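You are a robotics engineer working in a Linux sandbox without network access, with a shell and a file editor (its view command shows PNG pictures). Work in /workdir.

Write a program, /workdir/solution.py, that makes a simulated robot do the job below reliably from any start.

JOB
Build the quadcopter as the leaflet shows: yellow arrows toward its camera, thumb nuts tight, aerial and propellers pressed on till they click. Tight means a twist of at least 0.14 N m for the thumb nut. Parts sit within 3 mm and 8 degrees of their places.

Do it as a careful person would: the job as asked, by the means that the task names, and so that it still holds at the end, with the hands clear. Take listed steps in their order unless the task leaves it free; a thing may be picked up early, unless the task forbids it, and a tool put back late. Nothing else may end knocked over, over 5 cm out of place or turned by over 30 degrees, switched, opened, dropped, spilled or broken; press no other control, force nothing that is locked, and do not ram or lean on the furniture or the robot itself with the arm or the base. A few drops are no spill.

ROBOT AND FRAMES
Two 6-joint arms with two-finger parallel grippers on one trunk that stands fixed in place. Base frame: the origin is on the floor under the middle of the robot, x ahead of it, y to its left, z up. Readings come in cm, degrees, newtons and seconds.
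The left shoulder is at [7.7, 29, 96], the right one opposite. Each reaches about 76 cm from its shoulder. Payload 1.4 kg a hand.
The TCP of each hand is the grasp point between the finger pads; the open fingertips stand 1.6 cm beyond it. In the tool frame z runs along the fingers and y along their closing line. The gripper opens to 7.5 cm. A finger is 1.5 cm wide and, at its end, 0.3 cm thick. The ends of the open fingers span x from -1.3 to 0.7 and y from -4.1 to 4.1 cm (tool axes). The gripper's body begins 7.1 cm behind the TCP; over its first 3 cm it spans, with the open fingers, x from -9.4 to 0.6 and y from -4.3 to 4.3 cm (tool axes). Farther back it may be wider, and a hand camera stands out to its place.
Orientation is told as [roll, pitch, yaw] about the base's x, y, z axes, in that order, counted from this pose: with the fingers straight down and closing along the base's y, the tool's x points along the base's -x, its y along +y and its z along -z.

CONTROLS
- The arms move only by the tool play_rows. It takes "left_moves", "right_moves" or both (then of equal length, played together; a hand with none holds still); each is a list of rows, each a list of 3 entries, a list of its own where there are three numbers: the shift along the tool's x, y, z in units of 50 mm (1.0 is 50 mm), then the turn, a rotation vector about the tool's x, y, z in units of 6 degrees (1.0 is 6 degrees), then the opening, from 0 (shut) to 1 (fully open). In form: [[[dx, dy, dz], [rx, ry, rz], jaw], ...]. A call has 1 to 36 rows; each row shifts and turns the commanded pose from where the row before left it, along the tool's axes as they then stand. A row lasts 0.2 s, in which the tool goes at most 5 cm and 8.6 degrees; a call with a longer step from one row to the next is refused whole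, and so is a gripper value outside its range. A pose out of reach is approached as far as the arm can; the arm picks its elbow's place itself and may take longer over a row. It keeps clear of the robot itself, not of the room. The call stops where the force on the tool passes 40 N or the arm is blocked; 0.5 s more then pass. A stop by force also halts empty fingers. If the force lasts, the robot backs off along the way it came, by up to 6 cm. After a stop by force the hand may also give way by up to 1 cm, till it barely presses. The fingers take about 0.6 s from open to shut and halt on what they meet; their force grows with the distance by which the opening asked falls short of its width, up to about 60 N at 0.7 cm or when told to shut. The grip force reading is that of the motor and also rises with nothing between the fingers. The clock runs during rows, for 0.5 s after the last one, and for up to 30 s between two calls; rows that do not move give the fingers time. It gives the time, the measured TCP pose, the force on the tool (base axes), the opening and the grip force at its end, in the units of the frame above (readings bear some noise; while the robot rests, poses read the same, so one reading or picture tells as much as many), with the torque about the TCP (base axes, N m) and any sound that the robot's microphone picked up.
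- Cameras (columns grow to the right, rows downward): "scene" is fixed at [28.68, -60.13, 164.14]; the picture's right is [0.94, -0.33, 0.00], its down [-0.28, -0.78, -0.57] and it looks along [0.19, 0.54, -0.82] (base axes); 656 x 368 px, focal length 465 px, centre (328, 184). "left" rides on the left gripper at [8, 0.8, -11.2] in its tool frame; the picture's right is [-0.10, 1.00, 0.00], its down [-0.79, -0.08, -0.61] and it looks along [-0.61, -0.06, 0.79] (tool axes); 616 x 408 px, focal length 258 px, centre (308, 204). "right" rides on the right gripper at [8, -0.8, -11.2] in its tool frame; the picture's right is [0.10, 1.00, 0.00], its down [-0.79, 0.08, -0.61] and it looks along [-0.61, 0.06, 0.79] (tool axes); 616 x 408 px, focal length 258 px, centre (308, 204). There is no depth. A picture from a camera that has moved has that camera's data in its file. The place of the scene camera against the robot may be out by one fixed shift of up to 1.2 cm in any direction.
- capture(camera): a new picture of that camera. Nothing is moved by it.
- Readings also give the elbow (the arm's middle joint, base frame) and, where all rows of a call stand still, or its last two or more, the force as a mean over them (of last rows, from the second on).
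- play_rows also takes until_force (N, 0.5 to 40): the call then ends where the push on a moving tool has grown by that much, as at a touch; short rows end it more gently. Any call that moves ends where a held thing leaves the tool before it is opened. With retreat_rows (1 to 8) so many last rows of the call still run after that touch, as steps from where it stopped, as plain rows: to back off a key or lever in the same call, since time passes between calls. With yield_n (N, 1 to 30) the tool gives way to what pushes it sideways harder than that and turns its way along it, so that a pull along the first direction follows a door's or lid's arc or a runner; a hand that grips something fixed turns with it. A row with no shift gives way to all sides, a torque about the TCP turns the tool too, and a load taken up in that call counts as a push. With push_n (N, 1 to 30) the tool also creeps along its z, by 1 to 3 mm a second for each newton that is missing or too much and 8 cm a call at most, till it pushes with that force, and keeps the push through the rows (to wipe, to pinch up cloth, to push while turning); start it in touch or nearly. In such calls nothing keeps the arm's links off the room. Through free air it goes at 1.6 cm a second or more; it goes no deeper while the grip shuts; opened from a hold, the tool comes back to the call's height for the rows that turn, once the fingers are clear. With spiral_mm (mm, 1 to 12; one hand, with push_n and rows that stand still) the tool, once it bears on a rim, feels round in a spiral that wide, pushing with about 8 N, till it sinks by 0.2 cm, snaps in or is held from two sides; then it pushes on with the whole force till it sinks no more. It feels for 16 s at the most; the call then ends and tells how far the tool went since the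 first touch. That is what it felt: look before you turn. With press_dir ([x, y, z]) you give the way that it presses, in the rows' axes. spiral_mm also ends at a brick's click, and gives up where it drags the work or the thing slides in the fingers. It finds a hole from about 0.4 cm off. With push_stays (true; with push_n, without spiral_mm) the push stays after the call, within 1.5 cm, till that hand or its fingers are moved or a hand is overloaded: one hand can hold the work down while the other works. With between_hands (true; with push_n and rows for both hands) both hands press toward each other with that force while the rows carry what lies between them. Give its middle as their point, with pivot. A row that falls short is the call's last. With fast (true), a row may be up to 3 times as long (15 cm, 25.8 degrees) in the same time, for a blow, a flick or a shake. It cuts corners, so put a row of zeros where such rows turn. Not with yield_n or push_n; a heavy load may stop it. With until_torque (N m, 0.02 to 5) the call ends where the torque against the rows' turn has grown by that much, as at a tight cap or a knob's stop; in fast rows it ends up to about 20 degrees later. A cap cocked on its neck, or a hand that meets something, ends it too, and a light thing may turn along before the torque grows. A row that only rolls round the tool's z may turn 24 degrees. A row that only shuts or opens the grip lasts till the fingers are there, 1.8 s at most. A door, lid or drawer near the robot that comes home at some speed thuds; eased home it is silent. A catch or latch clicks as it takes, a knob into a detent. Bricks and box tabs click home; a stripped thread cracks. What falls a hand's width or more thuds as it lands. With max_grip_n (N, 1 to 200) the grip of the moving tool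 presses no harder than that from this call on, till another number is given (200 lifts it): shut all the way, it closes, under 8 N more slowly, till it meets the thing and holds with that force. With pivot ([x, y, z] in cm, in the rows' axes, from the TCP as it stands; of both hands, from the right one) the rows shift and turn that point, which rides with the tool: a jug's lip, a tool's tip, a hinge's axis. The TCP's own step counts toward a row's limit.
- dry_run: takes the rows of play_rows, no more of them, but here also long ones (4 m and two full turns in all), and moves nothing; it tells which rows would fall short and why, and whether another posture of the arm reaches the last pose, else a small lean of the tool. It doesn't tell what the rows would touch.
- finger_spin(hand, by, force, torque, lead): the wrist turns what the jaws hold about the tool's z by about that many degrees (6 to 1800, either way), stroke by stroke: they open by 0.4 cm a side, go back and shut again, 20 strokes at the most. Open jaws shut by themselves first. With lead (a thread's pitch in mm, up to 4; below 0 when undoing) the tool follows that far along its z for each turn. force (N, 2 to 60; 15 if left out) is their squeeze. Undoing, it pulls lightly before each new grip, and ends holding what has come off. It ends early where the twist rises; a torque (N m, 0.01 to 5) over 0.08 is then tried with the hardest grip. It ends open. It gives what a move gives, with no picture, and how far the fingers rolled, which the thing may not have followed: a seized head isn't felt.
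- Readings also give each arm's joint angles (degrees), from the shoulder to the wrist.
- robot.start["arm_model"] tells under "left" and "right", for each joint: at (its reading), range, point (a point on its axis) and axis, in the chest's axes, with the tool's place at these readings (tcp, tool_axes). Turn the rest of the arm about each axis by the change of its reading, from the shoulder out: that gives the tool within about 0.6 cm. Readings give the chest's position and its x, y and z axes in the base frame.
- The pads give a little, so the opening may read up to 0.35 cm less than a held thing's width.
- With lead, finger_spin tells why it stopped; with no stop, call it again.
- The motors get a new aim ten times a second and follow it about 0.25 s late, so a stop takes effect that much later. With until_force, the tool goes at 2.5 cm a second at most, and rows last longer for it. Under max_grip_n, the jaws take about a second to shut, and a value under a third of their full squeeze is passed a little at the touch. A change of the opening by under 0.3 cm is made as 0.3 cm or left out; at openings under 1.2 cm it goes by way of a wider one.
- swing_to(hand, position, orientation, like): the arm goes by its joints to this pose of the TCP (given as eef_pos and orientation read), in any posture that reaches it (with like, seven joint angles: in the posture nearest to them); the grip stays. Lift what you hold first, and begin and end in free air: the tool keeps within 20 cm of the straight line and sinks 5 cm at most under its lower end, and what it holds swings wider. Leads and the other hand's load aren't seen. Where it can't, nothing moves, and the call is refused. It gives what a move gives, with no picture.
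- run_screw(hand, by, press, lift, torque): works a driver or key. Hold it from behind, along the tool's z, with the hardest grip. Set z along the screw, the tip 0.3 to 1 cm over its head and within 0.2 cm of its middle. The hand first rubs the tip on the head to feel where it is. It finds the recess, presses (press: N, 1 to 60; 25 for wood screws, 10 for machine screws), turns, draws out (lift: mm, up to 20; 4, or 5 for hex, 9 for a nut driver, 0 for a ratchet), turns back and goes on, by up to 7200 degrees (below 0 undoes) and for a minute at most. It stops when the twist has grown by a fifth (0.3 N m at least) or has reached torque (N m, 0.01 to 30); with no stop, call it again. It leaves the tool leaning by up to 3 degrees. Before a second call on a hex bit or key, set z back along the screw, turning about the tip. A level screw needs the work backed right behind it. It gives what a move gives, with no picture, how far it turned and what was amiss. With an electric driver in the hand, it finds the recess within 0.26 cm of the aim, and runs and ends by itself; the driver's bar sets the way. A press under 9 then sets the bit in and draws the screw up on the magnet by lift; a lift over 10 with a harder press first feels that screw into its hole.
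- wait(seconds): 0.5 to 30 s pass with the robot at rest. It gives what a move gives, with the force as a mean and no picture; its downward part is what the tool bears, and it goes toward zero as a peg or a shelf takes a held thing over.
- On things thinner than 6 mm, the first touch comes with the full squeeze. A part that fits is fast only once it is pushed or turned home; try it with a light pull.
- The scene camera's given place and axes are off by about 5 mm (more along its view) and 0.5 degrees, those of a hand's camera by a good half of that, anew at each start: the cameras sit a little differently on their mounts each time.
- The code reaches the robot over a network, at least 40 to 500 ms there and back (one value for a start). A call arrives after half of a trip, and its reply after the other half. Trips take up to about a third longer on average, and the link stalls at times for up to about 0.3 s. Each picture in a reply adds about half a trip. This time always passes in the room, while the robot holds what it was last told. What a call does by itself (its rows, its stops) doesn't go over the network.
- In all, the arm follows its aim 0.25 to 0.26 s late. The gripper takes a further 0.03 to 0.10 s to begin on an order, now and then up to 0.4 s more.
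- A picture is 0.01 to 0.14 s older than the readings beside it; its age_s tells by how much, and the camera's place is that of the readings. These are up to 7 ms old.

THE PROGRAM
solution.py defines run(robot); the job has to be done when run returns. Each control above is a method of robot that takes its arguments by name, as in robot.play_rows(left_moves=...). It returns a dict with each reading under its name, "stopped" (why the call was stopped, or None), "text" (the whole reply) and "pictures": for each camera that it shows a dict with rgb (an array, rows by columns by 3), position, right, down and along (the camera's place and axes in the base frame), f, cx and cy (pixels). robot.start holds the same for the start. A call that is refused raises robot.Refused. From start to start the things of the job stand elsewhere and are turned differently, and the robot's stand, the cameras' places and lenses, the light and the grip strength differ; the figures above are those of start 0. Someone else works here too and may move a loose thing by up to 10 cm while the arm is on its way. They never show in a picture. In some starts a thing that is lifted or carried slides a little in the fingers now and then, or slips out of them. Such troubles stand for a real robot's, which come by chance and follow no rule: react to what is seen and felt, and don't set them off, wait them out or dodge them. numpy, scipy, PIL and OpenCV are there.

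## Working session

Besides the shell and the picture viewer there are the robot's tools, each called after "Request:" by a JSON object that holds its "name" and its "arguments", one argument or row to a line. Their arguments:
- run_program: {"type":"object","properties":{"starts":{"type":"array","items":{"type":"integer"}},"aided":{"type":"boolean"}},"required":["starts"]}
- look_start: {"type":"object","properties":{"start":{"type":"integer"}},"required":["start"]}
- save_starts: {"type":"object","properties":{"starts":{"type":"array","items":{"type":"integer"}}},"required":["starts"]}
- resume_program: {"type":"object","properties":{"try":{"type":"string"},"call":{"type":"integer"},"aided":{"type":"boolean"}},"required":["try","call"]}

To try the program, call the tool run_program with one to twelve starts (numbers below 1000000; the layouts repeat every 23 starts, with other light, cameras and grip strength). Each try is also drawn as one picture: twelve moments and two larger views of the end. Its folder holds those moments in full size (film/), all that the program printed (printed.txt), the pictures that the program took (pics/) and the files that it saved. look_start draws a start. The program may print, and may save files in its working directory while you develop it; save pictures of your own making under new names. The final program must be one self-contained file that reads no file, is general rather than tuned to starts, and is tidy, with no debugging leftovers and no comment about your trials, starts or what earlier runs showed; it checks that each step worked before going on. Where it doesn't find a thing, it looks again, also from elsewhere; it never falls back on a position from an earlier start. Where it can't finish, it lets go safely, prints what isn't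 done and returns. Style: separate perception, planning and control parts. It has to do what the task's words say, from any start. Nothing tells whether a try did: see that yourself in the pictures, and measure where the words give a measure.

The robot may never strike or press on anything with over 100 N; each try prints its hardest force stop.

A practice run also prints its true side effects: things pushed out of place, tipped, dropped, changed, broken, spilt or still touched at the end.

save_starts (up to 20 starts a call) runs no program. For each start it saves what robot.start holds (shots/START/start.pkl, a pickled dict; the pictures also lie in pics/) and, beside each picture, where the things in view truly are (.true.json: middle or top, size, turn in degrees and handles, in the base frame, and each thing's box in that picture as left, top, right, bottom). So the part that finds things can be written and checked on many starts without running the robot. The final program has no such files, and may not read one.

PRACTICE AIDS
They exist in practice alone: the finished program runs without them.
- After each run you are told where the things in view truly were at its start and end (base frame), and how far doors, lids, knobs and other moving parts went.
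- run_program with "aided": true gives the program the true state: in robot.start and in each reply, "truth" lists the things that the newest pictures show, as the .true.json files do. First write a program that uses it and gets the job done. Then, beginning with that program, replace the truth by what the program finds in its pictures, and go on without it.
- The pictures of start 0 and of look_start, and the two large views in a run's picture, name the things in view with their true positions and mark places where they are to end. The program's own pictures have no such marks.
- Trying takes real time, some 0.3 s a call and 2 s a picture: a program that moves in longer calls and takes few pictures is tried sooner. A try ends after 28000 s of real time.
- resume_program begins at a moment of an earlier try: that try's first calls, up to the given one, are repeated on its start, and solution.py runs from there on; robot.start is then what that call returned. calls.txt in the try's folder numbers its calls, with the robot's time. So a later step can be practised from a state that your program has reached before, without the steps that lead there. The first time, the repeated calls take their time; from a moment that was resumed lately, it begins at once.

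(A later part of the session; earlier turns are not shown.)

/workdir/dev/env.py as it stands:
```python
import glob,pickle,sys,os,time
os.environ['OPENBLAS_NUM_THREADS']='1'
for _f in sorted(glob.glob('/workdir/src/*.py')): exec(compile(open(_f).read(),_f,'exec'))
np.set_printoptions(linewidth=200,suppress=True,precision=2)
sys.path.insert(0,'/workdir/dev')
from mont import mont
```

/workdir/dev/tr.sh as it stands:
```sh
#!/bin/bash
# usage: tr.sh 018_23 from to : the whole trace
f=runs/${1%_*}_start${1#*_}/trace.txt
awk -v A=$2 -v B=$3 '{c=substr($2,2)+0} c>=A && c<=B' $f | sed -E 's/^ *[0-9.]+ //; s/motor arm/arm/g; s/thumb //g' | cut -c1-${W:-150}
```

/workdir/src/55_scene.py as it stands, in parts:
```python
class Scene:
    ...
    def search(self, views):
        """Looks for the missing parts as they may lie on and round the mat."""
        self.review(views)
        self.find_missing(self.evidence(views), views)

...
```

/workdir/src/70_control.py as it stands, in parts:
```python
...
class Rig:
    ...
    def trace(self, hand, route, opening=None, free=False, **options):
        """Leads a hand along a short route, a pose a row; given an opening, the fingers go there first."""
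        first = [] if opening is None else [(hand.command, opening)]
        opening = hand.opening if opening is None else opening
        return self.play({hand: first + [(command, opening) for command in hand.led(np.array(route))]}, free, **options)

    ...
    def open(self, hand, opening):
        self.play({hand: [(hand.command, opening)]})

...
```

```bash
cd /workdir; cat src/55_scene.py; cat src/45_fit.py
```

```text
class Scene:
    """What the pictures have shown: the mat and its holders, the drone so far, and the loose and carried parts."""
    FAINT, DOUBTFUL, CONVINCING = 0.06, 0.09, 0.22

    def __init__(self, views, chains):
        self.chains = list(chains.values())
        calibrate_on_features(views, chains)
        self.mat, self.holders, self.built, self.loose, self.carried = find_mat(views), [], [], [], []
        self.bare = grid(np.arange(-16, 17.0), np.arange(-41, 42.0), [0]).reshape(-1, 3)
        self.mat_colours = {}
        self.balance(views)
        Fit(views, self.bodies, Unknowns({self.mat: self.mat.belief(1.5, 2)}, [], [])).run(30, 24, 14, 8)
        self.calibrate(views, 8, 4)
        self.holders = [Body(shape, self.mat.pose @ at) for shape, at in HOLDERS]
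        evidence = self.evidence(views)
        self.built = find(BASE, 1, evidence, views, self.bodies, lifts=[0])
        evidence.explain(*self.built)
        self.find_missing(evidence, views)
        self.calibrate(views, 4, 3)
        for base in self.built:
            base.pose = shift(*base.pose[:3, 3]) @ turn(Z, heading(base.pose[:3, 0]))

    @property
    def bodies(self):
        return [self.mat, *self.holders, *self.built, *self.loose, *self.carried]

    def missing(self, kind):
        return kind.count - sum(body.kind is kind for body in self.bodies)

    def balance(self, views):
        """Sets the white balance of views; one that shows too little of the mat gets that of its camera's last."""
        for view in views:
            if take_mat_colour(view, apply(self.mat.pose, self.bare)):
                self.mat_colours[view.side] = view.mat_colour
            view.mat_colour = self.mat_colours.get(view.side, view.mat_colour)

    def calibrate(self, views, *reaches):
        """Fits the arms' calibration and all bodies at once, with the mat level at its height."""
        level = shift(*self.mat.pose[:2, 3], MAT_TOP) @ turn(Z, heading(self.mat.pose[:3, 0]))
        beliefs = {body: body.belief(0.5, 10) for body in self.bodies}
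        beliefs[self.mat] = level, np.diag(np.array([3, 3, 0.005, 1e-4, 1e-4, 0.1]) ** -2)
        Fit(views, self.bodies, Unknowns(beliefs, [view.stance for view in views], self.chains)).run(*reaches)

    def evidence(self, views):
        """What the views show on and round the mat, besides the bodies that are known."""
        corners = apply(self.mat.pose, self.mat.shape.corners)
        evidence = Evidence(views, (*corners.min(0)[:2] - [4, 8], MAT_TOP - 0.2), (*corners.max(0)[:2] + 8, MAT_TOP + 4.6))
        evidence.explain(*self.bodies[1:])
        return evidence

    def find_missing(self, evidence, views, *ways_of_lying):
        """Adds the missing parts that the views show: first those that stand out, then fainter ones."""
        for evidence.least in (0.2, 0.1):
            for kind in filter(self.missing, LOOSE_KINDS):
                for part in find(kind, self.missing(kind), evidence, views, self.bodies, *ways_of_lying):
                    self.loose.append(part)
                    evidence.explain(part)

    def review(self, views):
        """Fits the loose parts that these views show well, and forgets those that they don't bear out."""
        for part in list(self.loose):
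            best = views_of(part, views, self.bodies, 4, 1 / 60)
            if len(best) > 1 and self.refit(part, best, 0.3) < self.DOUBTFUL:
                self.loose.remove(part)

    def search(self, views):
        """Looks for the missing parts as they may lie on and round the mat."""
        self.review(views)
        self.find_missing(self.evidence(views), views)

    def search_near(self, views, place):
        """Looks for the missing parts round a place, where they may also lie aslant or on the drone."""
        self.review(views)
        top = max(apply(body.pose, body.shape.high)[2] for body in self.built) if norm(place - self.built[0].middle) < 25 else MAT_TOP + 1.6
        evidence = Evidence(views, (*place[:2] - 18, MAT_TOP - 0.2), (*place[:2] + 18, top + 4))
        evidence.explain(*self.bodies[1:])
        tilts = [np.eye(4), *(turn(axis, rad(22)) for axis in (X, -X, Y, -Y))]
        self.find_missing(evidence, views, np.arange(-0.5, min(top - MAT_TOP, 7.2), 0.45), tilts)

    def best_fit(self, part, poses, views, shift_spread, turn_spread):
        """Fits a part from each of these poses and keeps the fit that agrees best; tells how well that is."""
        fits = []
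        for part.pose in poses:
            Fit(views, self.bodies, Unknowns({part: part.belief(shift_spread, turn_spread)}, [], [])).run(round(4 + 25 * np.max(shift_spread)), 7, 4)
            fits.append((agreement(part, views, self.bodies), part.pose))
        score, part.pose = max(fits, key=lambda fit: fit[0])
        return score

    def refit(self, part, views, spread):
        """Fits a lying part that is about so far from where it is believed to be; tells how well it agrees."""
        before, spreads = part.pose, ((spread, spread, 0.1), (3, 3, 40 * spread / part.shape.radius))
        score = self.best_fit(part, [before, *part.kind.rolled(before) * (part.kind in PROPELLERS)], views, *spreads)
        if score < self.CONVINCING:
            around = [moved(before, 1.5 * spread * np.array([a, b, 0])) for a, b in CORNERS]
            score = self.best_fit(part, [part.pose, *around, *part.kind.rolled(part.pose)], views, *spreads)
        return score

    def measure(self, beliefs, views, *reaches):
        """Fits parts together with the stances of the arms, by the drone as it stands; tells how well each agrees."""
        stances = [stance for view in views for stance in view.stances.values()]
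        Fit(views, self.bodies, Unknowns(beliefs, stances, []), self.built).run(*reaches)
        return [agreement(part, views, self.bodies) for part in beliefs]

    def find_in_hand(self, part, views):
        """Tries whether a carried part has slid or swung far between the pads; tells if the views clearly show that."""
        before, to_beat, pads = part.pose, max(agreement(part, views, self.bodies), 0.12) + 0.07, np.array([0, 0, 0.9])
        slides = [shift(x, 0, z) for x, z in ((0, 0), (0.6, 0), (-0.6, 0), (0, 0.6))]
        swings = turn(Y, rad([10, -10, 20, -20, 35, -35, 55, -55, 80, -80]), pads)
        spins = [] if part.kind.is_round else turn(part.pose[:3, 2], rad([12, -12, 30, -30]), pads)
        if self.best_fit(part, np.array([*slides, *swings, *spins]) @ before, views, (0.3, 0.06, 0.3), (3, 8, 3)) < to_beat:
            part.pose = before
        return part.pose is not before


# ======================================================================= perception: fitting shapes

class Body:
    """A shape in the scene. Its pose is in the base frame, or in the tool's if a hand carries it."""

    def __init__(self, shape, at, carrier=None, kind=None):
        self.shape, self.pose, self.carrier, self.kind, self.failures = shape, at, carrier, kind, 0

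    @property
    def middle(self):
        return apply(self.pose, self.shape.middle)

    def belief(self, shift_spread, turn_spread, mean=None):
        """That the body is about at this pose, or where it is: at its middle, or at the TCP if it is carried.

        The spreads are in cm and degrees, for all or for each of the axes in which the pose is given.
        """
        mean = self.pose if mean is None else mean
        rates = adjoint(mean if self.carrier else moved(mean, -apply(mean, self.shape.middle)))
        information = np.diag(np.r_[np.ones(3) * shift_spread, np.ones(3) * rad(turn_spread)] ** -2.0)
        return mean, rates.T @ information @ rates

    def seen_at(self, view):
        return view.stances[self.carrier].tool @ self.pose if self.carrier else self.pose


def hand_bodies(stance):
    fingers = [Body(shape, shift(y=side * stance.width / 2), stance.side) for shape, side in zip(FINGERS, (1, -1))]
    return fingers + [Body(PALM, np.eye(4), stance.side)]


class Stage:
    """The bodies that one view may show, the hands among them, for casting its rays."""

    def __init__(self, view, bodies):
        self.view = view
        self.bodies = list(bodies) + [body for stance in view.stances.values() for body in hand_bodies(stance)]
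        self.poses = np.array([body.seen_at(view) for body in self.bodies])
        towards = np.array([apply(at, body.shape.middle) for at, body in zip(self.poses, self.bodies)]) - view.eye
        self.distances, self.bearings = norm(towards, axis=1), unit(towards)
        self.radii = np.array([body.shape.radius for body in self.bodies])
        share = self.radii / self.distances
        self.cones = np.where(share < 1, np.sqrt(np.maximum(1 - share ** 2, 0)), -1)

    def cast(self, pixels, farthest=np.inf, without=None):
        """For the rays through pixels: the range, the body's number, the material and the normal met."""
        rays, count = self.view.rays(pixels), len(pixels)
        ranges, met = np.full(count, np.inf), np.full(count, -1)
        materials, normals = np.zeros(count, int), np.tile(Z, (count, 1))
        within = (rays @ self.bearings.T >= self.cones) & (self.distances - self.radii < farthest)
        for k in np.flatnonzero(within.any(0)):
            if self.bodies[k] is without:
                continue
            rows, shape, at = np.flatnonzero(within[:, k]), self.bodies[k].shape, self.poses[k]
            found, faces = shape.cast(apply(inverse(at), self.view.eye), rays[rows] @ at[:3, :3])
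            nearer = found < ranges[rows]
            rows, faces = rows[nearer], faces[nearer]
            ranges[rows], met[rows] = found[nearer], k
            materials[rows], normals[rows] = shape.materials[faces], shape.normals[faces] @ at[:3, :3].T
        return ranges, met, materials, normals


class Outline:
    """Points on the edges of a body that a view shows, and where across them the picture has an edge."""
    STEP = 0.5

    def __init__(self, stage, body, reach):
        view, shape = stage.view, body.shape
        number = stage.bodies.index(body)
        at = stage.poses[number]
        self.view, self.body = view, body
        self.offsets = np.arange(-reach, reach + 0.01, self.STEP)
        facing = (shape.normals @ apply(inverse(at), view.eye) > shape.levels)[shape.edge_faces]
        rows = np.flatnonzero((facing[:, 0] != facing[:, 1]) | (facing[:, 0] & shape.edge_creases))
        pixels, depths = view.project(apply(at, shape.edge_points[rows]))
        rows = rows[view.covers(pixels, 3) & (depths > 3)]
        self.rows = rows[:0]
        if len(rows) < 4:
            return
        points = apply(at, shape.edge_points[rows])
        along = (view.pixel_rates(points) @ (shape.edge_tangents[rows] @ at[:3, :3].T)[..., None])[..., 0]
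        covered = np.cumsum(np.minimum(norm(along, axis=1) * shape.edge_lengths[rows], 2.5))
        spacing = max(2.5, covered[-1] / 400)
        picked = np.flatnonzero(np.diff(np.floor(covered / spacing), prepend=0) > 0)
        rows, points, across = rows[picked], points[picked], unit(along[picked, ::-1] * [1, -1])
        pixels, distances = view.project(points)[0], norm(points - view.eye, axis=1)
        flanks = stage.cast(np.vstack([pixels - 0.9 * across, pixels + 0.9 * across]))
        ranges, met, materials, normals = [np.stack(np.split(values, 2)) for values in flanks]
        own = (met == number) & (np.abs(ranges - distances) < 0.15 + 0.02 * distances)
        hidden = (met != number) & (ranges < distances - 0.3)
        plain = (materials[0] == materials[1]) & (np.sum(normals[0] * normals[1], 1) > 0.8)
        shown = own.any(0) & ~hidden.any(0) & ~plain
        self.rows, self.pixels, self.across = rows[shown], pixels[shown], across[shown]
        self.materials = materials[:, shown]
        if len(self.rows):
            self._measure()

    def _measure(self):
        """Finds the colour steps across the edges, and rates them by the materials on their two sides."""
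        reach = self.offsets[-1] + 1.5
        line = np.arange(-reach, reach + 0.01, self.STEP)
        colours = self.view.colours(self.pixels[:, None] + line[:, None] * self.across[:, None])
        size = norm(colours[:, 5:-1] - colours[:, 1:-5], axis=2)
        before, here, after = size[:, :-2], size[:, 1:-1], size[:, 2:]
        bend = np.minimum(before - 2 * here + after, -1e-6)
        self.places = self.offsets[1:-1] + self.STEP * np.clip((before - after) / (2 * bend), -1, 1)
        first, second = [shares(colours, materials[:, None]) for materials in self.materials]
        self.clear = self.materials[0] != self.materials[1]
        contrast = np.clip((first - second)[:, 1:-7] - (first - second)[:, 7:-1], 0.04, 1)
        alike = np.where(self.materials[0, :, None] == MIXED, 0.4, 0.6 * first[:, 1:-7] * first[:, 7:-1])
        self.ratings = ((here >= before) & (here > after)) * here ** 2 / (here ** 2 + 0.2 ** 2)
        self.ratings *= np.where(self.clear[:, None], contrast, alike)

    def misses(self, tolerance):
        """The body's edge points, how far the picture's edges lie from them, and the trust in each."""
        points = apply(self.body.seen_at(self.view), self.body.shape.edge_points[self.rows])
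        drift = np.sum((self.view.project(points)[0] - self.pixels) * self.across, 1)
        gaps = self.places - drift[:, None]
        shares = self.ratings * np.exp(-0.5 * (gaps / tolerance) ** 2)
        total = shares.sum(1)
        return points, np.sum(shares * gaps, 1) / (total + 1e-9), total / (total + 0.15)

    def equations(self, tolerance):
        """Normal equations for a small motion of the body against the lens, in the base frame."""
        points, gaps, trust = self.misses(tolerance)
        pull = np.sum(self.view.pixel_rates(points) * self.across[..., None], 1)
        rates = np.hstack([pull, np.cross(points, pull)])
        weighted = rates.T * trust * np.where(self.clear, 1, 0.3) / max(tolerance, 0.8) ** 2
        return weighted @ rates, weighted @ gaps


class Fit:
    """Moves the unknowns till the edges of the free bodies and the marks lie on those of the pictures."""

    def __init__(self, views, bodies, unknowns, marks=()):
        self.views, self.bodies, self.unknowns = views, bodies, unknowns
        self.marks = list(dict.fromkeys([*unknowns.beliefs, *marks]))
        self.outlines = []

    def run(self, *reaches):
        """Each reach is how many pixels from the expected edges one round searches."""
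        for reach in reaches:
            stages = [Stage(view, self.bodies) for view in self.views]
            outlines = [Outline(stage, body, reach) for stage in stages for body in self.marks]
            self.outlines = [outline for outline in outlines if len(outline.rows) >= 4]
            for tolerance in np.geomspace(reach / 2, max(reach / 8, 0.7), 5):
                self._step(tolerance)
        return self

    def _rates(self, outline):
        """The motion of an outline's body against the lens, for each unknown."""
        view, body = outline.view, outline.body
        links = [(view.stance, -adjoint(view.stance.tool)), (body, adjoint(body.seen_at(view)))]
        if body.carrier:
            links.append((view.stances[body.carrier], adjoint(view.stances[body.carrier].tool)))
        if self.unknowns.chains:
            links.append((view.stance.chain, -view.stance.lens_rates()))
            if body.carrier:
                links.append((view.stances[body.carrier].chain, view.stances[body.carrier].tool_rates()))
        return self.unknowns.rates(links)

    def _step(self, tolerance):
        normal, right = np.zeros((self.unknowns.size,) * 2), np.zeros(self.unknowns.size)
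        for outline in self.outlines:
            (square, pull), rates = outline.equations(tolerance), self._rates(outline)
            used = np.flatnonzero(rates.any(0))
            normal[np.ix_(used, used)] += rates[:, used].T @ square @ rates[:, used]
            right += rates.T @ pull
        self.unknowns.solve(normal, right)
```

```bash
cd /workdir; cat dev/sum.py | head -50; W=900 python3 dev/sum.py 018 29 30 32 34
```

```text
# sum.py run : one compact line of events for each start
import re,sys,glob
for f in sorted(glob.glob(f'/workdir/runs/{sys.argv[1]}_start*/trace.txt')):
    n=f.split('start')[1].split('/')[0]
    if sys.argv[2:] and n not in sys.argv[2:]: continue
    out=[]
    for l in open(f):
        m=re.match(r'\s*([\d.]+) #(\d+) (.*)',l)
        if not m: continue
        t,c,s=m.groups();s=s.strip()
        if s.startswith('MOVE'):
            w=s.split();k=''.join(x[0] for x in re.match(r'MOVE (.*?) (left|right) \(',s).group(1).split());k={'s':'sp','a':'aer','tn':'nut','cd':'deck','pb':'brd','oma':'arm','bma':'arm'}.get(k,k)
            out.append(f' {k}{"~" if " spot " in s else ""}@{c}')
        elif 'taken False' in s: out.append('x')
        elif s.startswith('FITTED'): out.append('+')
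        elif s.startswith('TIGHT'): out.append('T' if 'True' in s else 't')
        else:
            for key,sym in (('engaged False','E'),('lowered False','W'),('NOT IN','N'),('SET ASIDE','A'),('LOST','L'),('IN HAND','h'),('NO MOVE',' NM'),('!! travel','V'),('left the tool','D'),('passed its limit','F'),('out of reach','R'),('RELOCATED','M'),('END',f' END{float(t):.0f}')):
                if key in s: out.append(sym)
    s=''.join(out);s=re.sub(r'( \w+~?)@(\d+)(\+T?)(?= )',r'\1\3',s)
    print(n,s[:int(__import__('os').environ.get('W',700))])
29  aer~@36x arm@48x arm@50h+ arm~@92x arm~@94 arm+ arm+ arm~@167 arm+ brd+ sp+ sp@291WWA sp+ sp@371W+ sp~@448 sp~@466 sp+ deck+ nut@549+ttT nut+T nut@973Lx nut+T nut@1124LN nut@1160hEEA nut@1331N nut@1358x nut@1360EEA nut@1530EEA nut@1698EEA nut@1865h+LNt NM NM NM NM NMV END3214
30  arm+ arm~@62 arm+ arm+ arm~@135 arm+ brd+ sp+ sp@260W+ sp+ sp@357WLN NM NM NM NM NM END785
32  arm+ arm~@62x arm~@73 arm@91x arm@97x arm@103x arm@109x arm+ arm+ arm~@170 arm@189x arm+ NM NM NM gp~@330 brd~@347 brd+ sp@402hW+ sp+ sp+ sp@541N sp@596x sp+ deck+ nut+T nut@917+tT nut@1171+tttt NM NM END2220
34  sp~@36 arm@54x arm+ aer~@94x arm~@100h aer~@121 arm+ arm+ arm~@190 arm@209x arm+ brd@244EAh brd+ sp+ sp@383W+ sp@447W+ sp@540WWA sp+ deck~@659Lx deck~@670Lx deck~@681x deck~@687Lx deck~@698Lx deck~@710Lx deck~@721Lx deck~@732Lx deck~@743Lx deck~@754Lx deck~@765Lx deck~@776x deck~@782Lx deck~@793Lx deck~@804D deck~@833Lx deck~@844x deck~@850x deck~@856x deck~@862x deck~@868x deck~@874x deck~@880 deck+ nut+T nut+T nut@1377+FLNt nut@1480EEA nut@1646EEA nut@1817EEA nut@1992EEA nut@2164N NM NM NM NM NM END3744
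```

```bash
cd /workdir; W=170 dev/tr.sh 018_25 380 408; cat dev/show.py | head -30
```

```text
#380 refit spacer 0.40 [-0.1 -0.1 -0.2 -1.4 -0.2 7.2]
#381 glide [ -4.7 -0.4 -17.2 -1.5 0.2 7.6] miss [ 0. 0.2 1.2 0.1 -0.2 0.1] F [ 1.1 -0.5 -1. ] 
#383 glide [ 1.5 0.5 -3.1 -2.6 0.2 -5.8] miss [-1. 0.2 -2. 0. 0.2 0.1] F [-1.7 -0.2 0.4] 
#384 glide [ 1. -7.9 -11. -0. -0.2 -0.1] miss [ 0.1 0.6 -0. -0. 0.3 -0.1] F [0.1 0.7 0.3] 
#386 glide [ 0. 0. 30. 0. 0. 0.] miss [ 0.2 1. 0.3 0.1 -0.2 0.2] F [-1. -0.6 -2.6] 
#387 taken True w 1.17/1.27 [-2.8 -0. 1.1 0.2 1.9 -0.2]
#387 ADAPTED [-2.8 -0. 1.1 0.2 1.9 -0.2] front left spacer (51.4,-4.8,80.1) L32 b-44
#388 travel left True [-2. 0.8 3.5 -0.4 -0.1 -0.3] other (43.6,-20.4,83.4) L8 b-39
#389 glide [ 2. -0.8 -13.5 0.4 0.1 0.3] miss [-1. -1. -0.1 -0.2 0.1 -0.3] F [-0.1 0.4 1. ] 
#391 measure [0.29] [ 1.8 -0.1 -1.9 -0.4 9.5 0.5] fix [-0.5 0. -0.4 -0.1 0.2 0.1] [ 0.3 -1.2 -0.8 0. -0.4 0.2]
#391 ADAPTED [ 1.8 -0.1 -1.9 -0.4 9.5 0.5] front left spacer (51.4,-4.8,79.8) L41 b-44
#391 ADAPTED [ 1.8 -0.1 -1.9 -0.4 9.5 0.5] front left spacer (51.4,-4.8,79.8) L41 b-44
#392 travel left True [-2.7 0.4 -2.9 0.4 0.4 -0.3] other (37.8,-20.2,82.1) L22 b-38
#393 glide [ 2.7 -0.4 -7.1 -0.4 -0.4 0.3] miss [-0.8 1.5 -2.3 0.5 0.3 0. ] F [-2.2 0.7 0. ] 
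#395 measure [0.31] [-0.1 -0.1 0.4 0.2 3. -0.1] fix [-1.1 -1.5 -0. 0.1 0.3 0.3] [ 0.1 -0.4 -0.4 -0.1 -0.4 0.1]
#396 glide [ 0.3 1. -6.8 -2.7 -2.7 0.3] miss [ 2.8 -1.2 1.9 -0.3 -0.4 0.1] F [ 4.4 -2.9 -0.1] 
#398 measure [0.3] [ 0.2 -0. 0.2 0.1 -0.2 -0.1] fix [-0.5 -1.4 0.4 0.2 0.2 0.3] [ 0.3 -0.4 -0.2 -0.1 -0.4 0.1]
#399 glide [-2.7 1. -2.4 0.6 0.5 -0. ] miss [-1.1 0.6 -0.9 -0.1 -0. -0.2] F [-0.2 -0.3 0.4] 
#400 glide [ 1.1 -0.6 0.9 0.1 0. 0.2] miss [-0.9 0.4 -2. 0. 0. 0.2] F [-2.2 1.4 0.9] 
#401 press 5 3 part [-1.9 1.3 -5.5 0.2 0.5 -0.4] F [ 0.8 -1. 2.7] 
#401 engaged True
#402 press 10 2 part [-1. -2.5 18.2 -0.4 0.3 -0.3] F [-6.3 3.9 12.1] 
#404 measure [0.27] [-0.4 -0. 0.8 0.2 0.1 -0.2] fix [-1.7 0.6 -2.3 0.8 -0.7 -0.2] [ 0.6 0.5 -1.9 0.3 -0.5 -0.6]
#405 press 21 2 part [ 0.2 0.8 1.1 -0.3 0.2 -0.1] F [-4.1 1.8 3.7] 
#406 press 9 3 part [ 0.4 0. 18.8 -0.2 -0. -0.2] F [-8.3 6.7 12. ] 
#408 measure [0.3] [ 0.1 0. -1.1 -0.3 2.1 0.5] fix [-3.1 -0.2 -2.1 0.5 -0.4 0.4] [ 0.6 0.3 -0.9 0. -0.4 -0.1]
# show.py folder call[:kind|:all][:half size px] ...   overlays from snaps.pkl -> /tmp/m.png
exec(open('/workdir/dev/env.py').read());exec(open('/workdir/dev/data.py').read())
import types
def snap_view(r,S,c):
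    s=S[c];st={k:types.SimpleNamespace(tool=t,lens=l,width=w,side=k) for k,(t,l,w) in s['stances'].items()}
    v=View(r.load(c)['pictures'][s['side']],s['side'],st);v.mat_colour=s['mat']
    B=[Body(MAT_SHAPE if n=='mat' else HOLDERS[n][0] if isinstance(n,int) else KINDS[n].shape,p,cr,KINDS.get(n)) for n,p,cr in s['bodies']]
    return v,B,[B[i] for i in s['free']]
if __name__=='__main__':
    folder=glob.glob(f'/workdir/runs/{sys.argv[1].split("_")[0]}_start{sys.argv[1].split("_")[1]}')[0];r=Replay(folder);S=pickle.load(open(folder+'/snaps.pkl','rb'));ims=[]
    for a in sys.argv[2:]:
        c,*o=a.split(':');c=int(c)
        if c not in S:
            d=r.load(c)['pictures'];im=cv2.resize(next(iter(d.values()))['rgb'][...,::-1],(500,331))
        else:
            v,B,F=snap_view(r,S,c);st=Stage(v,B);show=[b for b in B if b.kind and norm(apply(b.seen_at(v),b.shape.middle)-apply(F[0].seen_at(v),F[0].shape.middle))<14]
            box=None
            if len(o)>0 and o[0]:
                p=np.array([float(x) for x in o[0].split(',')]);box=(*v.project(apply(F[0].seen_at(v),p[:3]))[0],p[3]*v.focal/v.project(apply(F[0].seen_at(v),p[:3]))[1])
            im=overlay(v,B,F[:1]+[b for b in show if b is not F[0]],500,pad=1.3,box=box,draw='raw' not in o)
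        cv2.putText(im,str(c),(3,14),0,.5,(0,255,255),1);ims.append(im)
    mont(ims,min(3,len(ims)))
```

```bash
cd /workdir; python3 dev/show.py 018_25 387 390 391 397 398 404 >/dev/null 2>&1; ls -la /tmp/m.png
```

```text
-rw-r--r-- 1 agent agent 1449293 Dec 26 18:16 /tmp/m.png
```

View /tmp/m.png

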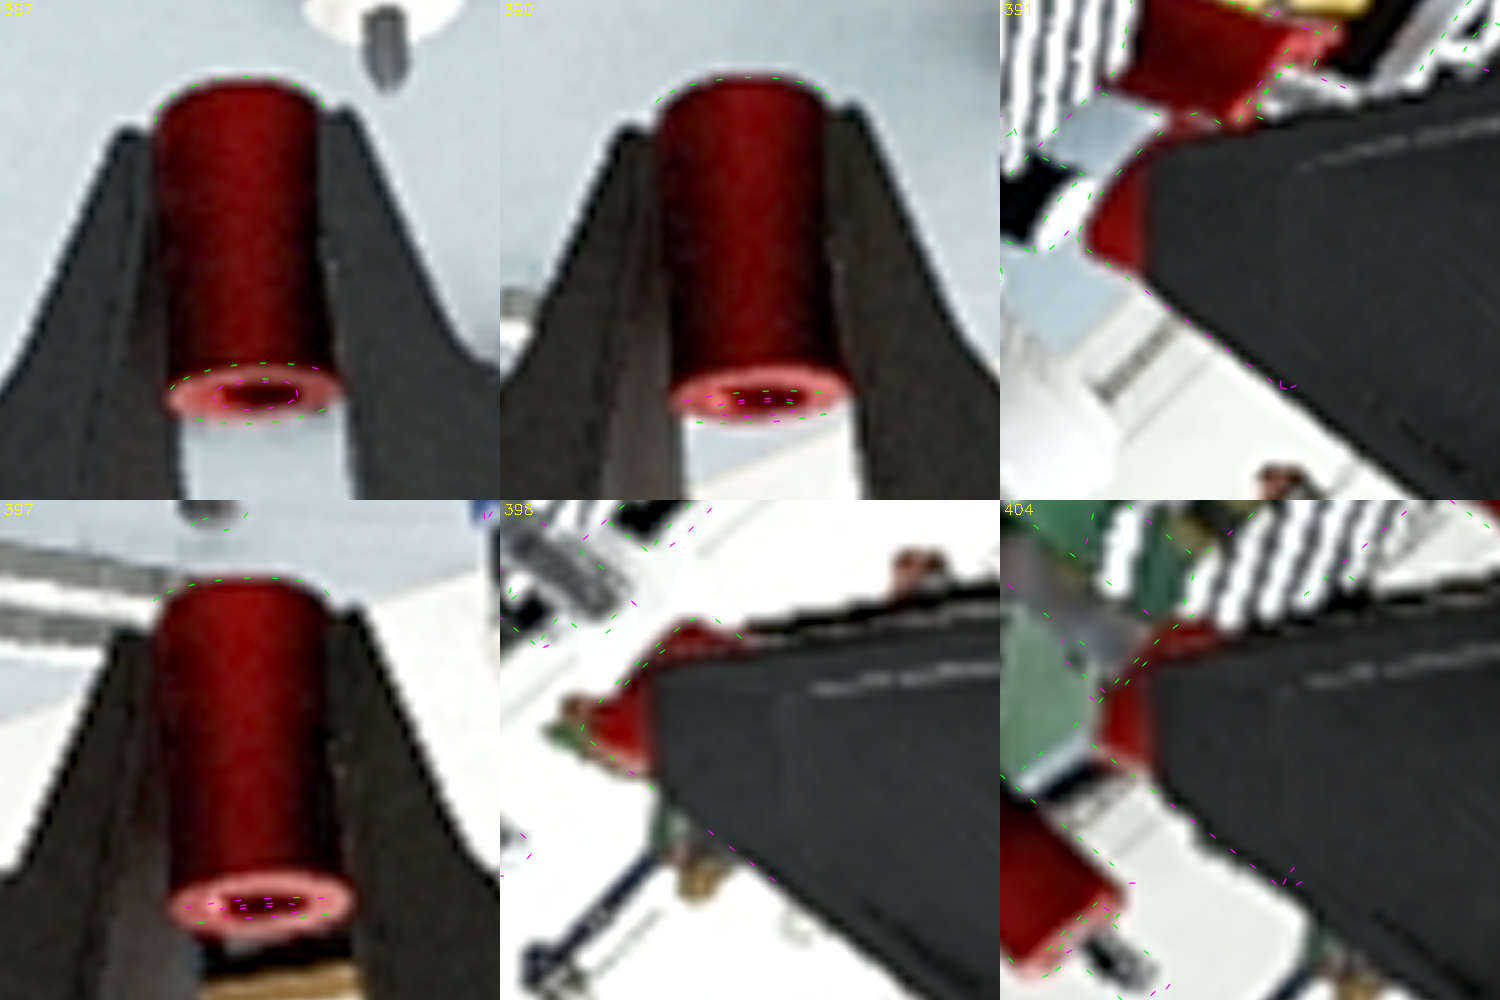

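```bash
cd /workdir; W=150 dev/tr.sh 018_30 357 420 | grep -v glide | head -50
```

```text
#357 measure [0.5] [-0.4 0. -0. 0.6 0.4 0.8] fix [ 0.4 -0.6 -0.4 -0.3 0.4 -0. ] [-0.7 0.2 -0.3 0.2 -0.4 0.2]
#357 IN PLACE front right spacer [ -0.3 0.4 -0.5 -0.4 -0. -179.2] 0.50
#357 FITTED front right spacer False
#357 MOVE spacer left (46.1,16.5,77.0) L29 b-114 -> (52.2,-0.3,80.1) L30 b-30 front left spacer cost 1.3
#358 travel left True [ 0.4 -2.1 2.1 0.3 -0.3 0.1] other (44.1,-39.8,95.9) L15 b0
#359 refit spacer 0.45 [-1.5 -1.3 -0.5 -1.4 0.8 -5.7]
#370 taken True w 1.18/1.27 [-2.9 0.2 1.3 -0.1 1.9 -0.1]
#370 ADAPTED [-2.9 0.2 1.3 -0.1 1.9 -0.1] front left spacer (51.8,-0.1,80.1) L32 b-30
#371 travel left True [-1. -0.9 2.8 -0.2 -0.2 0. ] other (48.7,-19.6,83.5) L28 b-4
#374 measure [0.3] [ 0.5 0.2 -1.4 -0.1 -8.2 -0.2] fix [-0.9 -1. 0.3 -0.2 0.4 0.1] [ 0.1 -0.5 -1.3 0.3 -0.2 0.2]
#374 ADAPTED [ 0.5 0.2 -1.4 -0.1 -8.2 -0.2] front left spacer (52.1,-0.3,80.1) L24 b-30
#374 ADAPTED [ 0.5 0.2 -1.4 -0.1 -8.2 -0.2] front left spacer (52.1,-0.3,80.1) L24 b-30
#375 travel left True [-1.3 -1.1 1. -0.2 -0.2 0. ] other (44.2,-39.9,95.8) L15 b0
#378 measure [0.33] [-2.8 -0.5 5. 0.4 2.3 0.3] fix [-0.4 -1.8 0.1 -0.2 0.3 0.2] [-0.1 0.1 -0.2 -0.2 0.3 -0.1]
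#378 ADAPTED [-2.8 -0.5 5. 0.4 2.3 0.3] front left spacer (51.7,-0.0,80.4) L26 b-30
#378 ADAPTED [-2.8 -0.5 5. 0.4 2.3 0.3] front left spacer (51.7,-0.0,80.4) L26 b-30
#379 travel left True [-1.2 -0.9 -4.8 0.3 0.8 -0.2] other (44.2,-39.9,95.8) L14 b0
#382 measure [0.35] [-1.1 -0.1 2.2 0.1 2.2 0.1] fix [-0.1 -1.3 0.5 -0.2 0.4 0.1] [-0.3 0.1 -0.2 -0.1 0.4 -0.1]
#385 measure [0.35] [-0.2 -0.1 0.3 0.2 0.4 -0.1] fix [-0.6 -1.8 0.4 -0.3 0.5 0.1] [-0.2 -0.2 -0. -0.2 0.3 -0.1]
#388 press 5 3 part [-10.7 8.5 -16.1 1.8 2.7 -0.2] F [-5.3 4. -0.2] 
#388 engaged True
#389 press 8 2 part [-4. 2.6 -4.9 0.7 0.8 0. ] F [-5.4 4. 1.3] 
#391 measure [0.19] [-0.1 0.9 0.2 -0.7 1.1 -0.4] fix [-1.2 0.8 -0.2 -0.2 0.3 -0.1] [ 0.3 0.1 -0.3 -0.1 0.3 -0. ]
#391 lowered False [-1.9 5.3 -4.2 1.4 1.5 0.8]
#393 ADAPTED [-1.4 0.6 2.7 -0.4 3.6 -0.5] front left spacer (51.3,0.1,80.5) L30 b-30
#394 travel left True [-1.4 1.2 -3.9 0.1 0.4 -0.1] other (44.1,-39.9,95.8) L14 b0
#397 measure [0.36] [-0.4 -0.9 0.9 0.7 0.4 0.5] fix [-0.7 0.2 -0.4 -0.4 0.4 -0. ] [-0. -0.4 0.1 -0.2 0.3 -0. ]
#400 measure [0.34] [-0.1 -0. 0.1 0. -0. 0. ] fix [-0.4 0.8 0.3 -0.3 0.4 -0. ] [-0. -0.4 -0.3 -0.2 0.3 -0. ]
#402 press 5 3 part [-13.3 7.4 -18.9 2. 3.1 -0.3] F [-6.5 4.4 0.1] 
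#402 engaged True
#403 press 8 2 part [-3.7 2.6 -5.5 0.5 1.1 0.2] F [-5. 3. 1.7] 
#405 measure [0.15] [ 0.2 -0.1 -0.2 0.2 0.4 -0.1] fix [-0.9 -0.8 -0.2 -0.2 0.4 0. ] [ 0.1 -0.3 -0.3 -0.2 0.4 -0. ]
#405 lowered True [-4.5 1.1 -4.7 0.5 1.5 0.1]
#410 measure [0.01] [ 0.7 0.2 -2.3 -0.8 1. -0. ] fix [ 0.4 -0.3 0.6 0. 0.3 0.2] [ 0.1 0.3 -0.4 -0.2 0.4 -0. ]
#410 LOST spacer [52.85 -0.26 80.38]
#410 SEARCH [52.85 -0.26 80.38]
#411 travel left True [-0.3 -2.1 3.6 -0.1 -0.4 0.1] other (40.7,-3.3,82.4) L8 b105
#414 travel left True [ 0.9 -0.8 -1.4 -0. -0.2 -0.2] other (46.8,5.8,85.0) L45 b-9
#417 travel left True [-1. 0.2 1.8 -0.1 -0.1 0.2] other (61.5,-3.9,87.5) L43 b87
#419 refit controller deck 0.14 [ 2.1 -1.5 -2.2 0. -4.2 2.9]
#419 SEARCHED [52.85 -0.26 76. ] gone [] found [('spacer', array([50.14, 0.4 , 76.19]), np.float64(0.53), 0.31)] missing []
#419 NOT IN PLACE front left spacer [ 1.5 3.4 12. -0.3 -0.1 105.2] 0.01
#420 travel left True [-1.1 -0. -0.4 -0.3 0. 0.4] other (61.4,-13.6,90.3) L48 b48
```

```bash
cd /workdir; cat > /tmp/st.py <<'E'
import re,glob,numpy as np,collections
np.set_printoptions(linewidth=200,suppress=True,precision=1)
T=collections.defaultdict(list);M=collections.defaultdict(list)
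vec=lambda s:np.array(s.split(),float)
for f in sorted(glob.glob('runs/018_start*/trace.txt')):
    kind=None;first=False;held=False
    for l in open(f):
        m=re.search(r'MOVE (.*?) (left|right) \(',l)
        if m and 'NO MOVE' not in l: kind=m.group(1).split()[-1];held=False
        m=re.search(r'taken True .*\[(.*)\]',l)
        if m: T[kind].append(vec(m.group(1)));first=True
        m=re.search(r'measure \[[^\]]*\] \[([^\]]*)\]',l)
        if m and first: M[kind].append(vec(m.group(1)));first=False
for k in T:
    a=np.array(T[k]);b=np.array(M[k])
    mad=lambda a:1.48*np.median(abs(a-np.median(a,0)),0)
    print(k,len(a),'take',np.median(a,0),mad(a),'\n      first align',np.median(b,0),mad(b))
E
python3 /tmp/st.py; cat src/40_views.py | sed -n 1,140p
```

```text
nut 48 take [-1.3 -0.1  0.9  0.  -0.1  0. ] [1.5 0.2 1.  0.3 1.1 0.1] 
      first align [ 1.  -0.1 -1.6  0.   0.6  0.1] [0.7 0.1 1.1 0.3 1.1 0.3]
deck 14 take [-0.9 -0.2 -0.4  0.1  0.2  0. ] [0.8 0.3 1.7 0.1 0.5 0.5] 
      first align [-0.1  0.   0.   0.1 -0.1  0.1] [0.1 0.1 0.1 0.3 0.1 0.1]
arm 108 take [-0.1  0.   0.  -0.1  0.  -0.1] [1.3 0.4 1.6 0.6 0.6 0.7] 
      first align [ 0.1  0.  -0.4  0.1  0.   0.1] [0.3 0.1 0.7 0.4 0.3 0.3]
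board 20 take [-1.  -0.2  0.5  0.1 -0.1  0.1] [1.4 0.4 1.1 0.3 0.4 0.3] 
      first align [ 0.1  0.  -0.1  0.   0.1  0. ] [0.1 0.  0.1 0.1 0.1 0. ]
aerial 8 take [ 0.3  0.2 -0.1 -0.2  0.2 -0.1] [1.7 0.8 1.6 0.2 1.2 0.5] 
      first align [ 0.4  0.1 -0.8  0.1 -0.2  0. ] [0.1 0.  0.3 0.3 0.4 0. ]
spacer 51 take [-1.2  0.  -0.1 -0.1  0.8  0. ] [1.2 0.3 2.1 0.1 1.6 0.1] 
      first align [ 0.9  0.  -1.4 -0.1  2.2  0.1] [0.9 0.3 1.4 0.3 3.6 0.3]
propeller 19 take [ 0.2 -0.2  0.5  0.1  0.6  0. ] [0.9 0.4 2.1 0.4 1.3 0.6] 
      first align [-0.3  0.2  1.5 -0.6 -0.5 -0.2] [1.6 0.6 3.  0.4 1.8 0.4]


# ============================================================================ perception: pictures

@functools.cache
def material_table():
    """How likely each material is, for every colour in steps of 1/36 of the mat's."""
    red, green, blue = (np.indices((64, 64, 64), np.float32).reshape(3, -1) + 0.5) / 36
    lightness = (red + green + blue) / 3
    tint = ((2 * red - green - blue) / 6 ** 0.5 + 1j * (green - blue) / 2 ** 0.5) / (lightness + 0.15)
    noise, table = 0.02 + 0.012 / (lightness + 0.1), []
    for hue, spread, saturations, lightnesses in COLOURS.values():
        turned = tint * np.exp(-1j * rad(hue))
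        nearest = np.clip(turned.real, *saturations)
        misfit = (((turned.real - nearest) / (noise + 0.2 * saturations[0])) ** 2
                  + (turned.imag / (noise + rad(spread) * nearest)) ** 2
                  + ((lightness - np.clip(lightness, *lightnesses)) / 0.06) ** 2)
        table.append((1 + misfit / 4) ** -2)
    table = np.array(table + [0 * lightness], np.float32)
    return (table / (table.sum(0) + 0.05)).T.copy()


def shares(colours, materials):
    """How likely it is that colours, relative to the mat's, are of these materials."""
    steps = np.minimum(colours * 36, 63).astype(np.int32)
    return material_table()[steps[..., 0] * 4096 + steps[..., 1] * 64 + steps[..., 2], materials]


class View:
    """A picture from a hand's camera, with the stances of both arms when it was taken."""

    def __init__(self, picture, side, stances):
        self.rgb, self.side, self.stances, self.stance = picture["rgb"], side, stances, stances[side]
        self.focal, self.centre = picture["f"], np.array([picture["cx"], picture["cy"]]) - 0.5
        self.size = np.array(self.rgb.shape[1::-1])
        self.mat_colour = np.array([160, 172, 188], np.float32)

    @property
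    def eye(self):
        return self.stance.lens[:3, 3]

    def refresh(self):
        for stance in self.stances.values():
            stance.refresh()

    def project(self, points):
        """The pixels of points and their distances along the view."""
        local = (points - self.eye) @ self.stance.lens[:3, :3]
        return self.centre + self.focal * local[..., :2] / np.maximum(local[..., 2:], 0.5), local[..., 2]

    def rays(self, pixels):
        flat = (np.asarray(pixels, float) - self.centre) / self.focal
        return unit(np.concatenate([flat, np.ones_like(flat[..., :1])], -1) @ self.stance.lens[:3, :3].T)

    def on_level(self, pixels, height):
        rays = self.rays(pixels)
        return self.eye + rays * ((height - self.eye[2]) / np.minimum(rays[..., 2], -1e-3))[..., None]

    def covers(self, pixels, border=2):
        return np.all((pixels > border) & (pixels < self.size - 1 - border), -1)

    def pixel_rates(self, points):
        """The change of the pixels of points with their motion (n x 2 x 3)."""
        axes = self.stance.lens[:3, :3]
        local = (points - self.eye) @ axes
        depth = np.maximum(local[:, 2], 0.5)
        rates = np.zeros((len(points), 2, 3))
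        rates[:, 0, 0] = rates[:, 1, 1] = 1
        rates[:, :, 2] = -local[:, :2] / depth[:, None]
        return rates @ axes.T * (self.focal / depth)[:, None, None]

    def colours(self, pixels):
        """The colours at rows of pixels, relative to the mat's."""
        found = cv2.remap(self.rgb, pixels.astype(np.float32), None, cv2.INTER_LINEAR, borderMode=cv2.BORDER_REPLICATE)
        return found / self.mat_colour

    def clear_of_hand(self):
        """A mask of the pixels that the camera's own hand can't cover."""
        mask = np.full(self.rgb.shape[:2], 255, np.uint8)
        outline = np.array([[-73, -49], [77, -49], [207, 86], [172, 204], [-158, 204], [-193, 91]]) + self.centre
        return cv2.fillPoly(mask, [outline.astype(np.int32)], 0)


class Unknowns:
    """What a least-squares fit may change: bodies with their beliefs, stances and calibrations.

    A belief is a pose, and the information on a step from it.
    """
    FIX_SPREAD = np.r_[[0.1] * 3, rad([0.2] * 3)]

    def __init__(self, beliefs, stances, chains):
        self.beliefs, self.stances, self.chains = beliefs, list(dict.fromkeys(stances)), chains
        self.slots, self.size, self.information = {}, 0, None
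        for thing in [*beliefs, *self.stances, *chains]:
            width = len(Chain.USUAL) if isinstance(thing, Chain) else 6
            self.slots[thing], self.size = slice(self.size, self.size + width), self.size + width

    def rates(self, links):
        """The motion for each unknown, from pairs of a thing and the motion for each of its values."""
        rates = np.zeros((6, self.size))
        for thing, rate in links:
            if thing in self.slots:
                rates[:, self.slots[thing]] += rate
        return rates

    def priors(self):
        for body, (mean, information) in self.beliefs.items():
            yield body, information, offset(body.pose, mean)
        for stance in self.stances:
            yield stance, np.diag(self.FIX_SPREAD ** -2), offset(stance.fix, np.eye(4))
        for chain in self.chains:
            yield chain, np.diag(Chain.SPREAD ** -2), Chain.USUAL - chain.calibration

    def solve(self, normal, right):
        """Adds what is believed to the normal equations, and makes the step that they ask for."""
        for thing, information, way in self.priors():
            normal[self.slots[thing], self.slots[thing]] += information
            right[self.slots[thing]] += information @ way
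        self.information, step = normal, np.linalg.solve(normal, right)
        for body in self.beliefs:
            body.pose = body.pose @ nudge(step[self.slots[body]])
        for chain in self.chains:
            chain.calibration += step[self.slots[chain]]
        for stance in self.stances:
            stance.fix = stance.fix @ nudge(step[self.slots[stance]])
            stance.refresh()
        return step

    def spread(self, body):
        """The covariance of a step from the body's fitted pose."""
        return np.linalg.inv(self.information)[self.slots[body], self.slots[body]]


def match_features(views):
    """Follows small features from picture to picture: rows of (view, feature, column, row)."""
    finder, found = cv2.SIFT_create(1200, contrastThreshold=0.02), []
    for view in views:
        keys, marks = finder.detectAndCompute(cv2.cvtColor(view.rgb, cv2.COLOR_RGB2GRAY), view.clear_of_hand())
        found.append((np.array([key.pt for key in keys]) - 0.25, np.sqrt(marks / marks.sum(1, keepdims=True))))
    leader = {}
```

```bash
cd /workdir; W=150 dev/tr.sh 018_29 1124 1215 | grep -v glide | head -48
```

```text
#1124 measure [0.31] [-0.3 -0. -0.6 -0.8 -0.4 0. ] fix [-1.1 0.1 -2.6 -0.3 0.1 0.8] [ 2. -0.1 -0.3 0.1 -0.4 -0. ]
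#1124 TIGHT front left nut True [ 0.2 0.1 -0.6 0.7 2.2 -170.3]
#1124 MOVE nut right (62.9,-38.1,77.1) L47 b-42 -> (51.3,-4.6,82.5) L45 b-46 front right nut cost 2.6
#1125 travel right True [ 2.3 1.1 5.2 -0.1 -0.3 0.5] other (44.1,40.1,95.9) L15 b-0
#1126 refit nut 0.33 [-0.3 -2.7 -1. 0.7 1.8 -1.7]
#1133 taken True w 1.97/2.10 [ 0.2 -0.1 1.6 -0. -0.2 0.3]
#1134 travel right True [-1.2 0.4 0.8 0.2 0.2 0.5] other (44.1,40.1,95.9) L15 b-0
#1137 measure [0.28] [ 0.6 -0.1 -0.8 0. 1. 0.1] fix [ 1.1 -0.3 -0. 0.2 0.4 0.1] [ 2.3 1.5 -4. 0.7 1.2 0.3]
#1140 measure [0.3] [ 0.1 0. 0.1 0.3 -0.1 -0.6] fix [ 1.1 -0.3 -0. 0.2 0.4 0.1] [ 3.8 1.7 -4.1 0.6 0.9 0.2]
#1143 press 5 3 part [ 0.1 0.4 -0.3 0.1 0.2 0. ] F [0.1 2. 4.3] 
#1144 press 6 3 part [ 30.3 16.4 11.6 1.1 -12.5 4.5] F [-13.5 -11. 14.6] 
#1145 press 5 0 part [-11.9 -12.6 -29.8 -4.8 2.2 0.1] F [1.1 2.7 4.8] 
#1146 press 2 0 part [-6.9 -5.7 -9.5 -2.1 1.2 0.1] F [ 1.3 1.1 -0.7] 
#1146 fast True
#1146 engaged True
#1146 lowered True [ 23.4 10.7 8.8 1. -11.2 -15.1]
#1151 measure [0.01] [-3.2 -2.8 0.7 -0.2 -0.4 0. ] fix [ 1. -0.3 -0.1 0.1 0.4 0.1] [ 2.8 -2. -2.8 0.7 -0. 0.5]
#1151 LOST nut [53.97 -4.63 82.47]
#1151 SEARCH [53.97 -4.63 82.47]
#1152 travel left True [ 3. 2.6 0.8 0.3 0.4 -0.4] other (47.7,2.5,84.4) L30 b20
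#1155 travel left True [-0.1 2.4 2.9 0.3 0. 0.1] other (57.6,-8.8,87.4) L42 b87
#1158 travel left True [ 0.5 1.8 1.4 0. -0.1 -0.1] other (45.3,-6.8,83.2) L35 b77
#1160 SEARCHED [53.97 -4.63 76. ] gone [] found [('nut', array([53.36, -1.76, 75.68]), np.float64(1.0), 0.2)] missing []
#1160 NOT IN PLACE front right nut [ 19.6 7. 13.1 -5.2 3.5 164.8] 0.02
#1160 MOVE nut left (53.3,-0.8,77.1) L40 b-83 -> (51.8,-4.4,82.6) L40 b-76 front right nut cost 3.1
#1161 travel left True [ 1.1 2.4 4.4 0. -0.2 0.2] other (44.1,-40.0,96.0) L15 b1
#1162 refit nut 0.23 [-0.5 -1.7 -0.9 -0.1 -1.3 1.4]
#1172 IN HAND [ 2.8 -0.4 -0.6 0.6 12.8 1.7] 0.25
#1172 taken True w 1.97/2.10 [ 0.1 -0.7 -0.6 1. 16. 1.5]
#1172 ADAPTED [ 0.1 -0.7 -0.6 1. 16. 1.5] front right nut (51.7,-3.9,82.2) L56 b-74
#1173 travel left True [ 1.6 1. 4.7 0.2 -0.4 -0. ] other (44.3,-18.1,84.7) L45 b-22
#1176 measure [0.2] [ 0.3 -0.6 -1.5 1. -1.8 -1.3] fix [-0.1 1.9 -0.1 -0.2 0.1 -0.1] [ 2.8 -0.2 0.6 -0.3 -1.1 1. ]
#1179 measure [0.22] [-0.3 1. -0.6 -1.4 -1.8 0.9] fix [ 0.3 2.4 0.2 0. -0. 0.1] [ 2.7 -0.3 0.5 -0.3 -1.1 0.9]
#1181 press 5 3 part [-0.8 2.7 -7.4 1.2 0.2 0.2] F [-1.3 0.2 1.8] 
#1182 press 6 3 part [0.8 1.2 0.8 0.6 0. 0.2] F [-4.4 1.4 1. ] 
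#1183 press 5 0 part [ 0.5 0.5 -0.7 0.1 0. 0.1] F [ 1. -0.1 -1.3] 
#1184 press 2 0 part [ 0. -0.5 0.9 0. -0.4 -0.1] F [0.5 0.1 1.3] 
#1184 fast False
#1185 press 3 0 part [ 1.1 -0. 0.6 0.3 0.2 0. ] F [ 2. -0.6 -0.4] 
#1188 measure [0.18] [ 0. -0.4 -0.3 0.6 -1.2 -0.4] fix [-0.3 1. 0.9 0.4 -0.3 0.4] [ 2.7 -0.2 0.7 -0.4 -1.1 0.9]
#1191 press 5 3 part [-2.8 0.9 -7.9 0.9 0.3 -0.1] F [-4.3 1.9 2.9] 
#1192 press 6 3 part [-0.5 0.7 1.3 -0.1 0.3 -0.2] F [-6.3 2.7 0.8] 
#1193 press 5 0 part [-0.6 0.3 -4.5 0.2 0.2 -0. ] F [ 1.8 -0.8 -1.3] 
#1194 press 2 0 part [-0.6 -0.3 0.2 -0. -0.1 -0. ] F [ 0.3 -0.1 0.2] 
#1194 fast False
#1195 press 3 0 part [-1.6 0.6 -1.9 0.2 0.1 -0.1] F [-0.1 0.3 -1.7] 
#1198 press 5 3 part [-1.8 2.2 -6.6 0.5 0.5 0. ] F [ 2.6 -1.4 0.8] 
#1199 press 6 3 part [ 0.4 1.9 0.6 -0.1 0.4 0.2] F [ 8.3 -2.1 0.7] 
```

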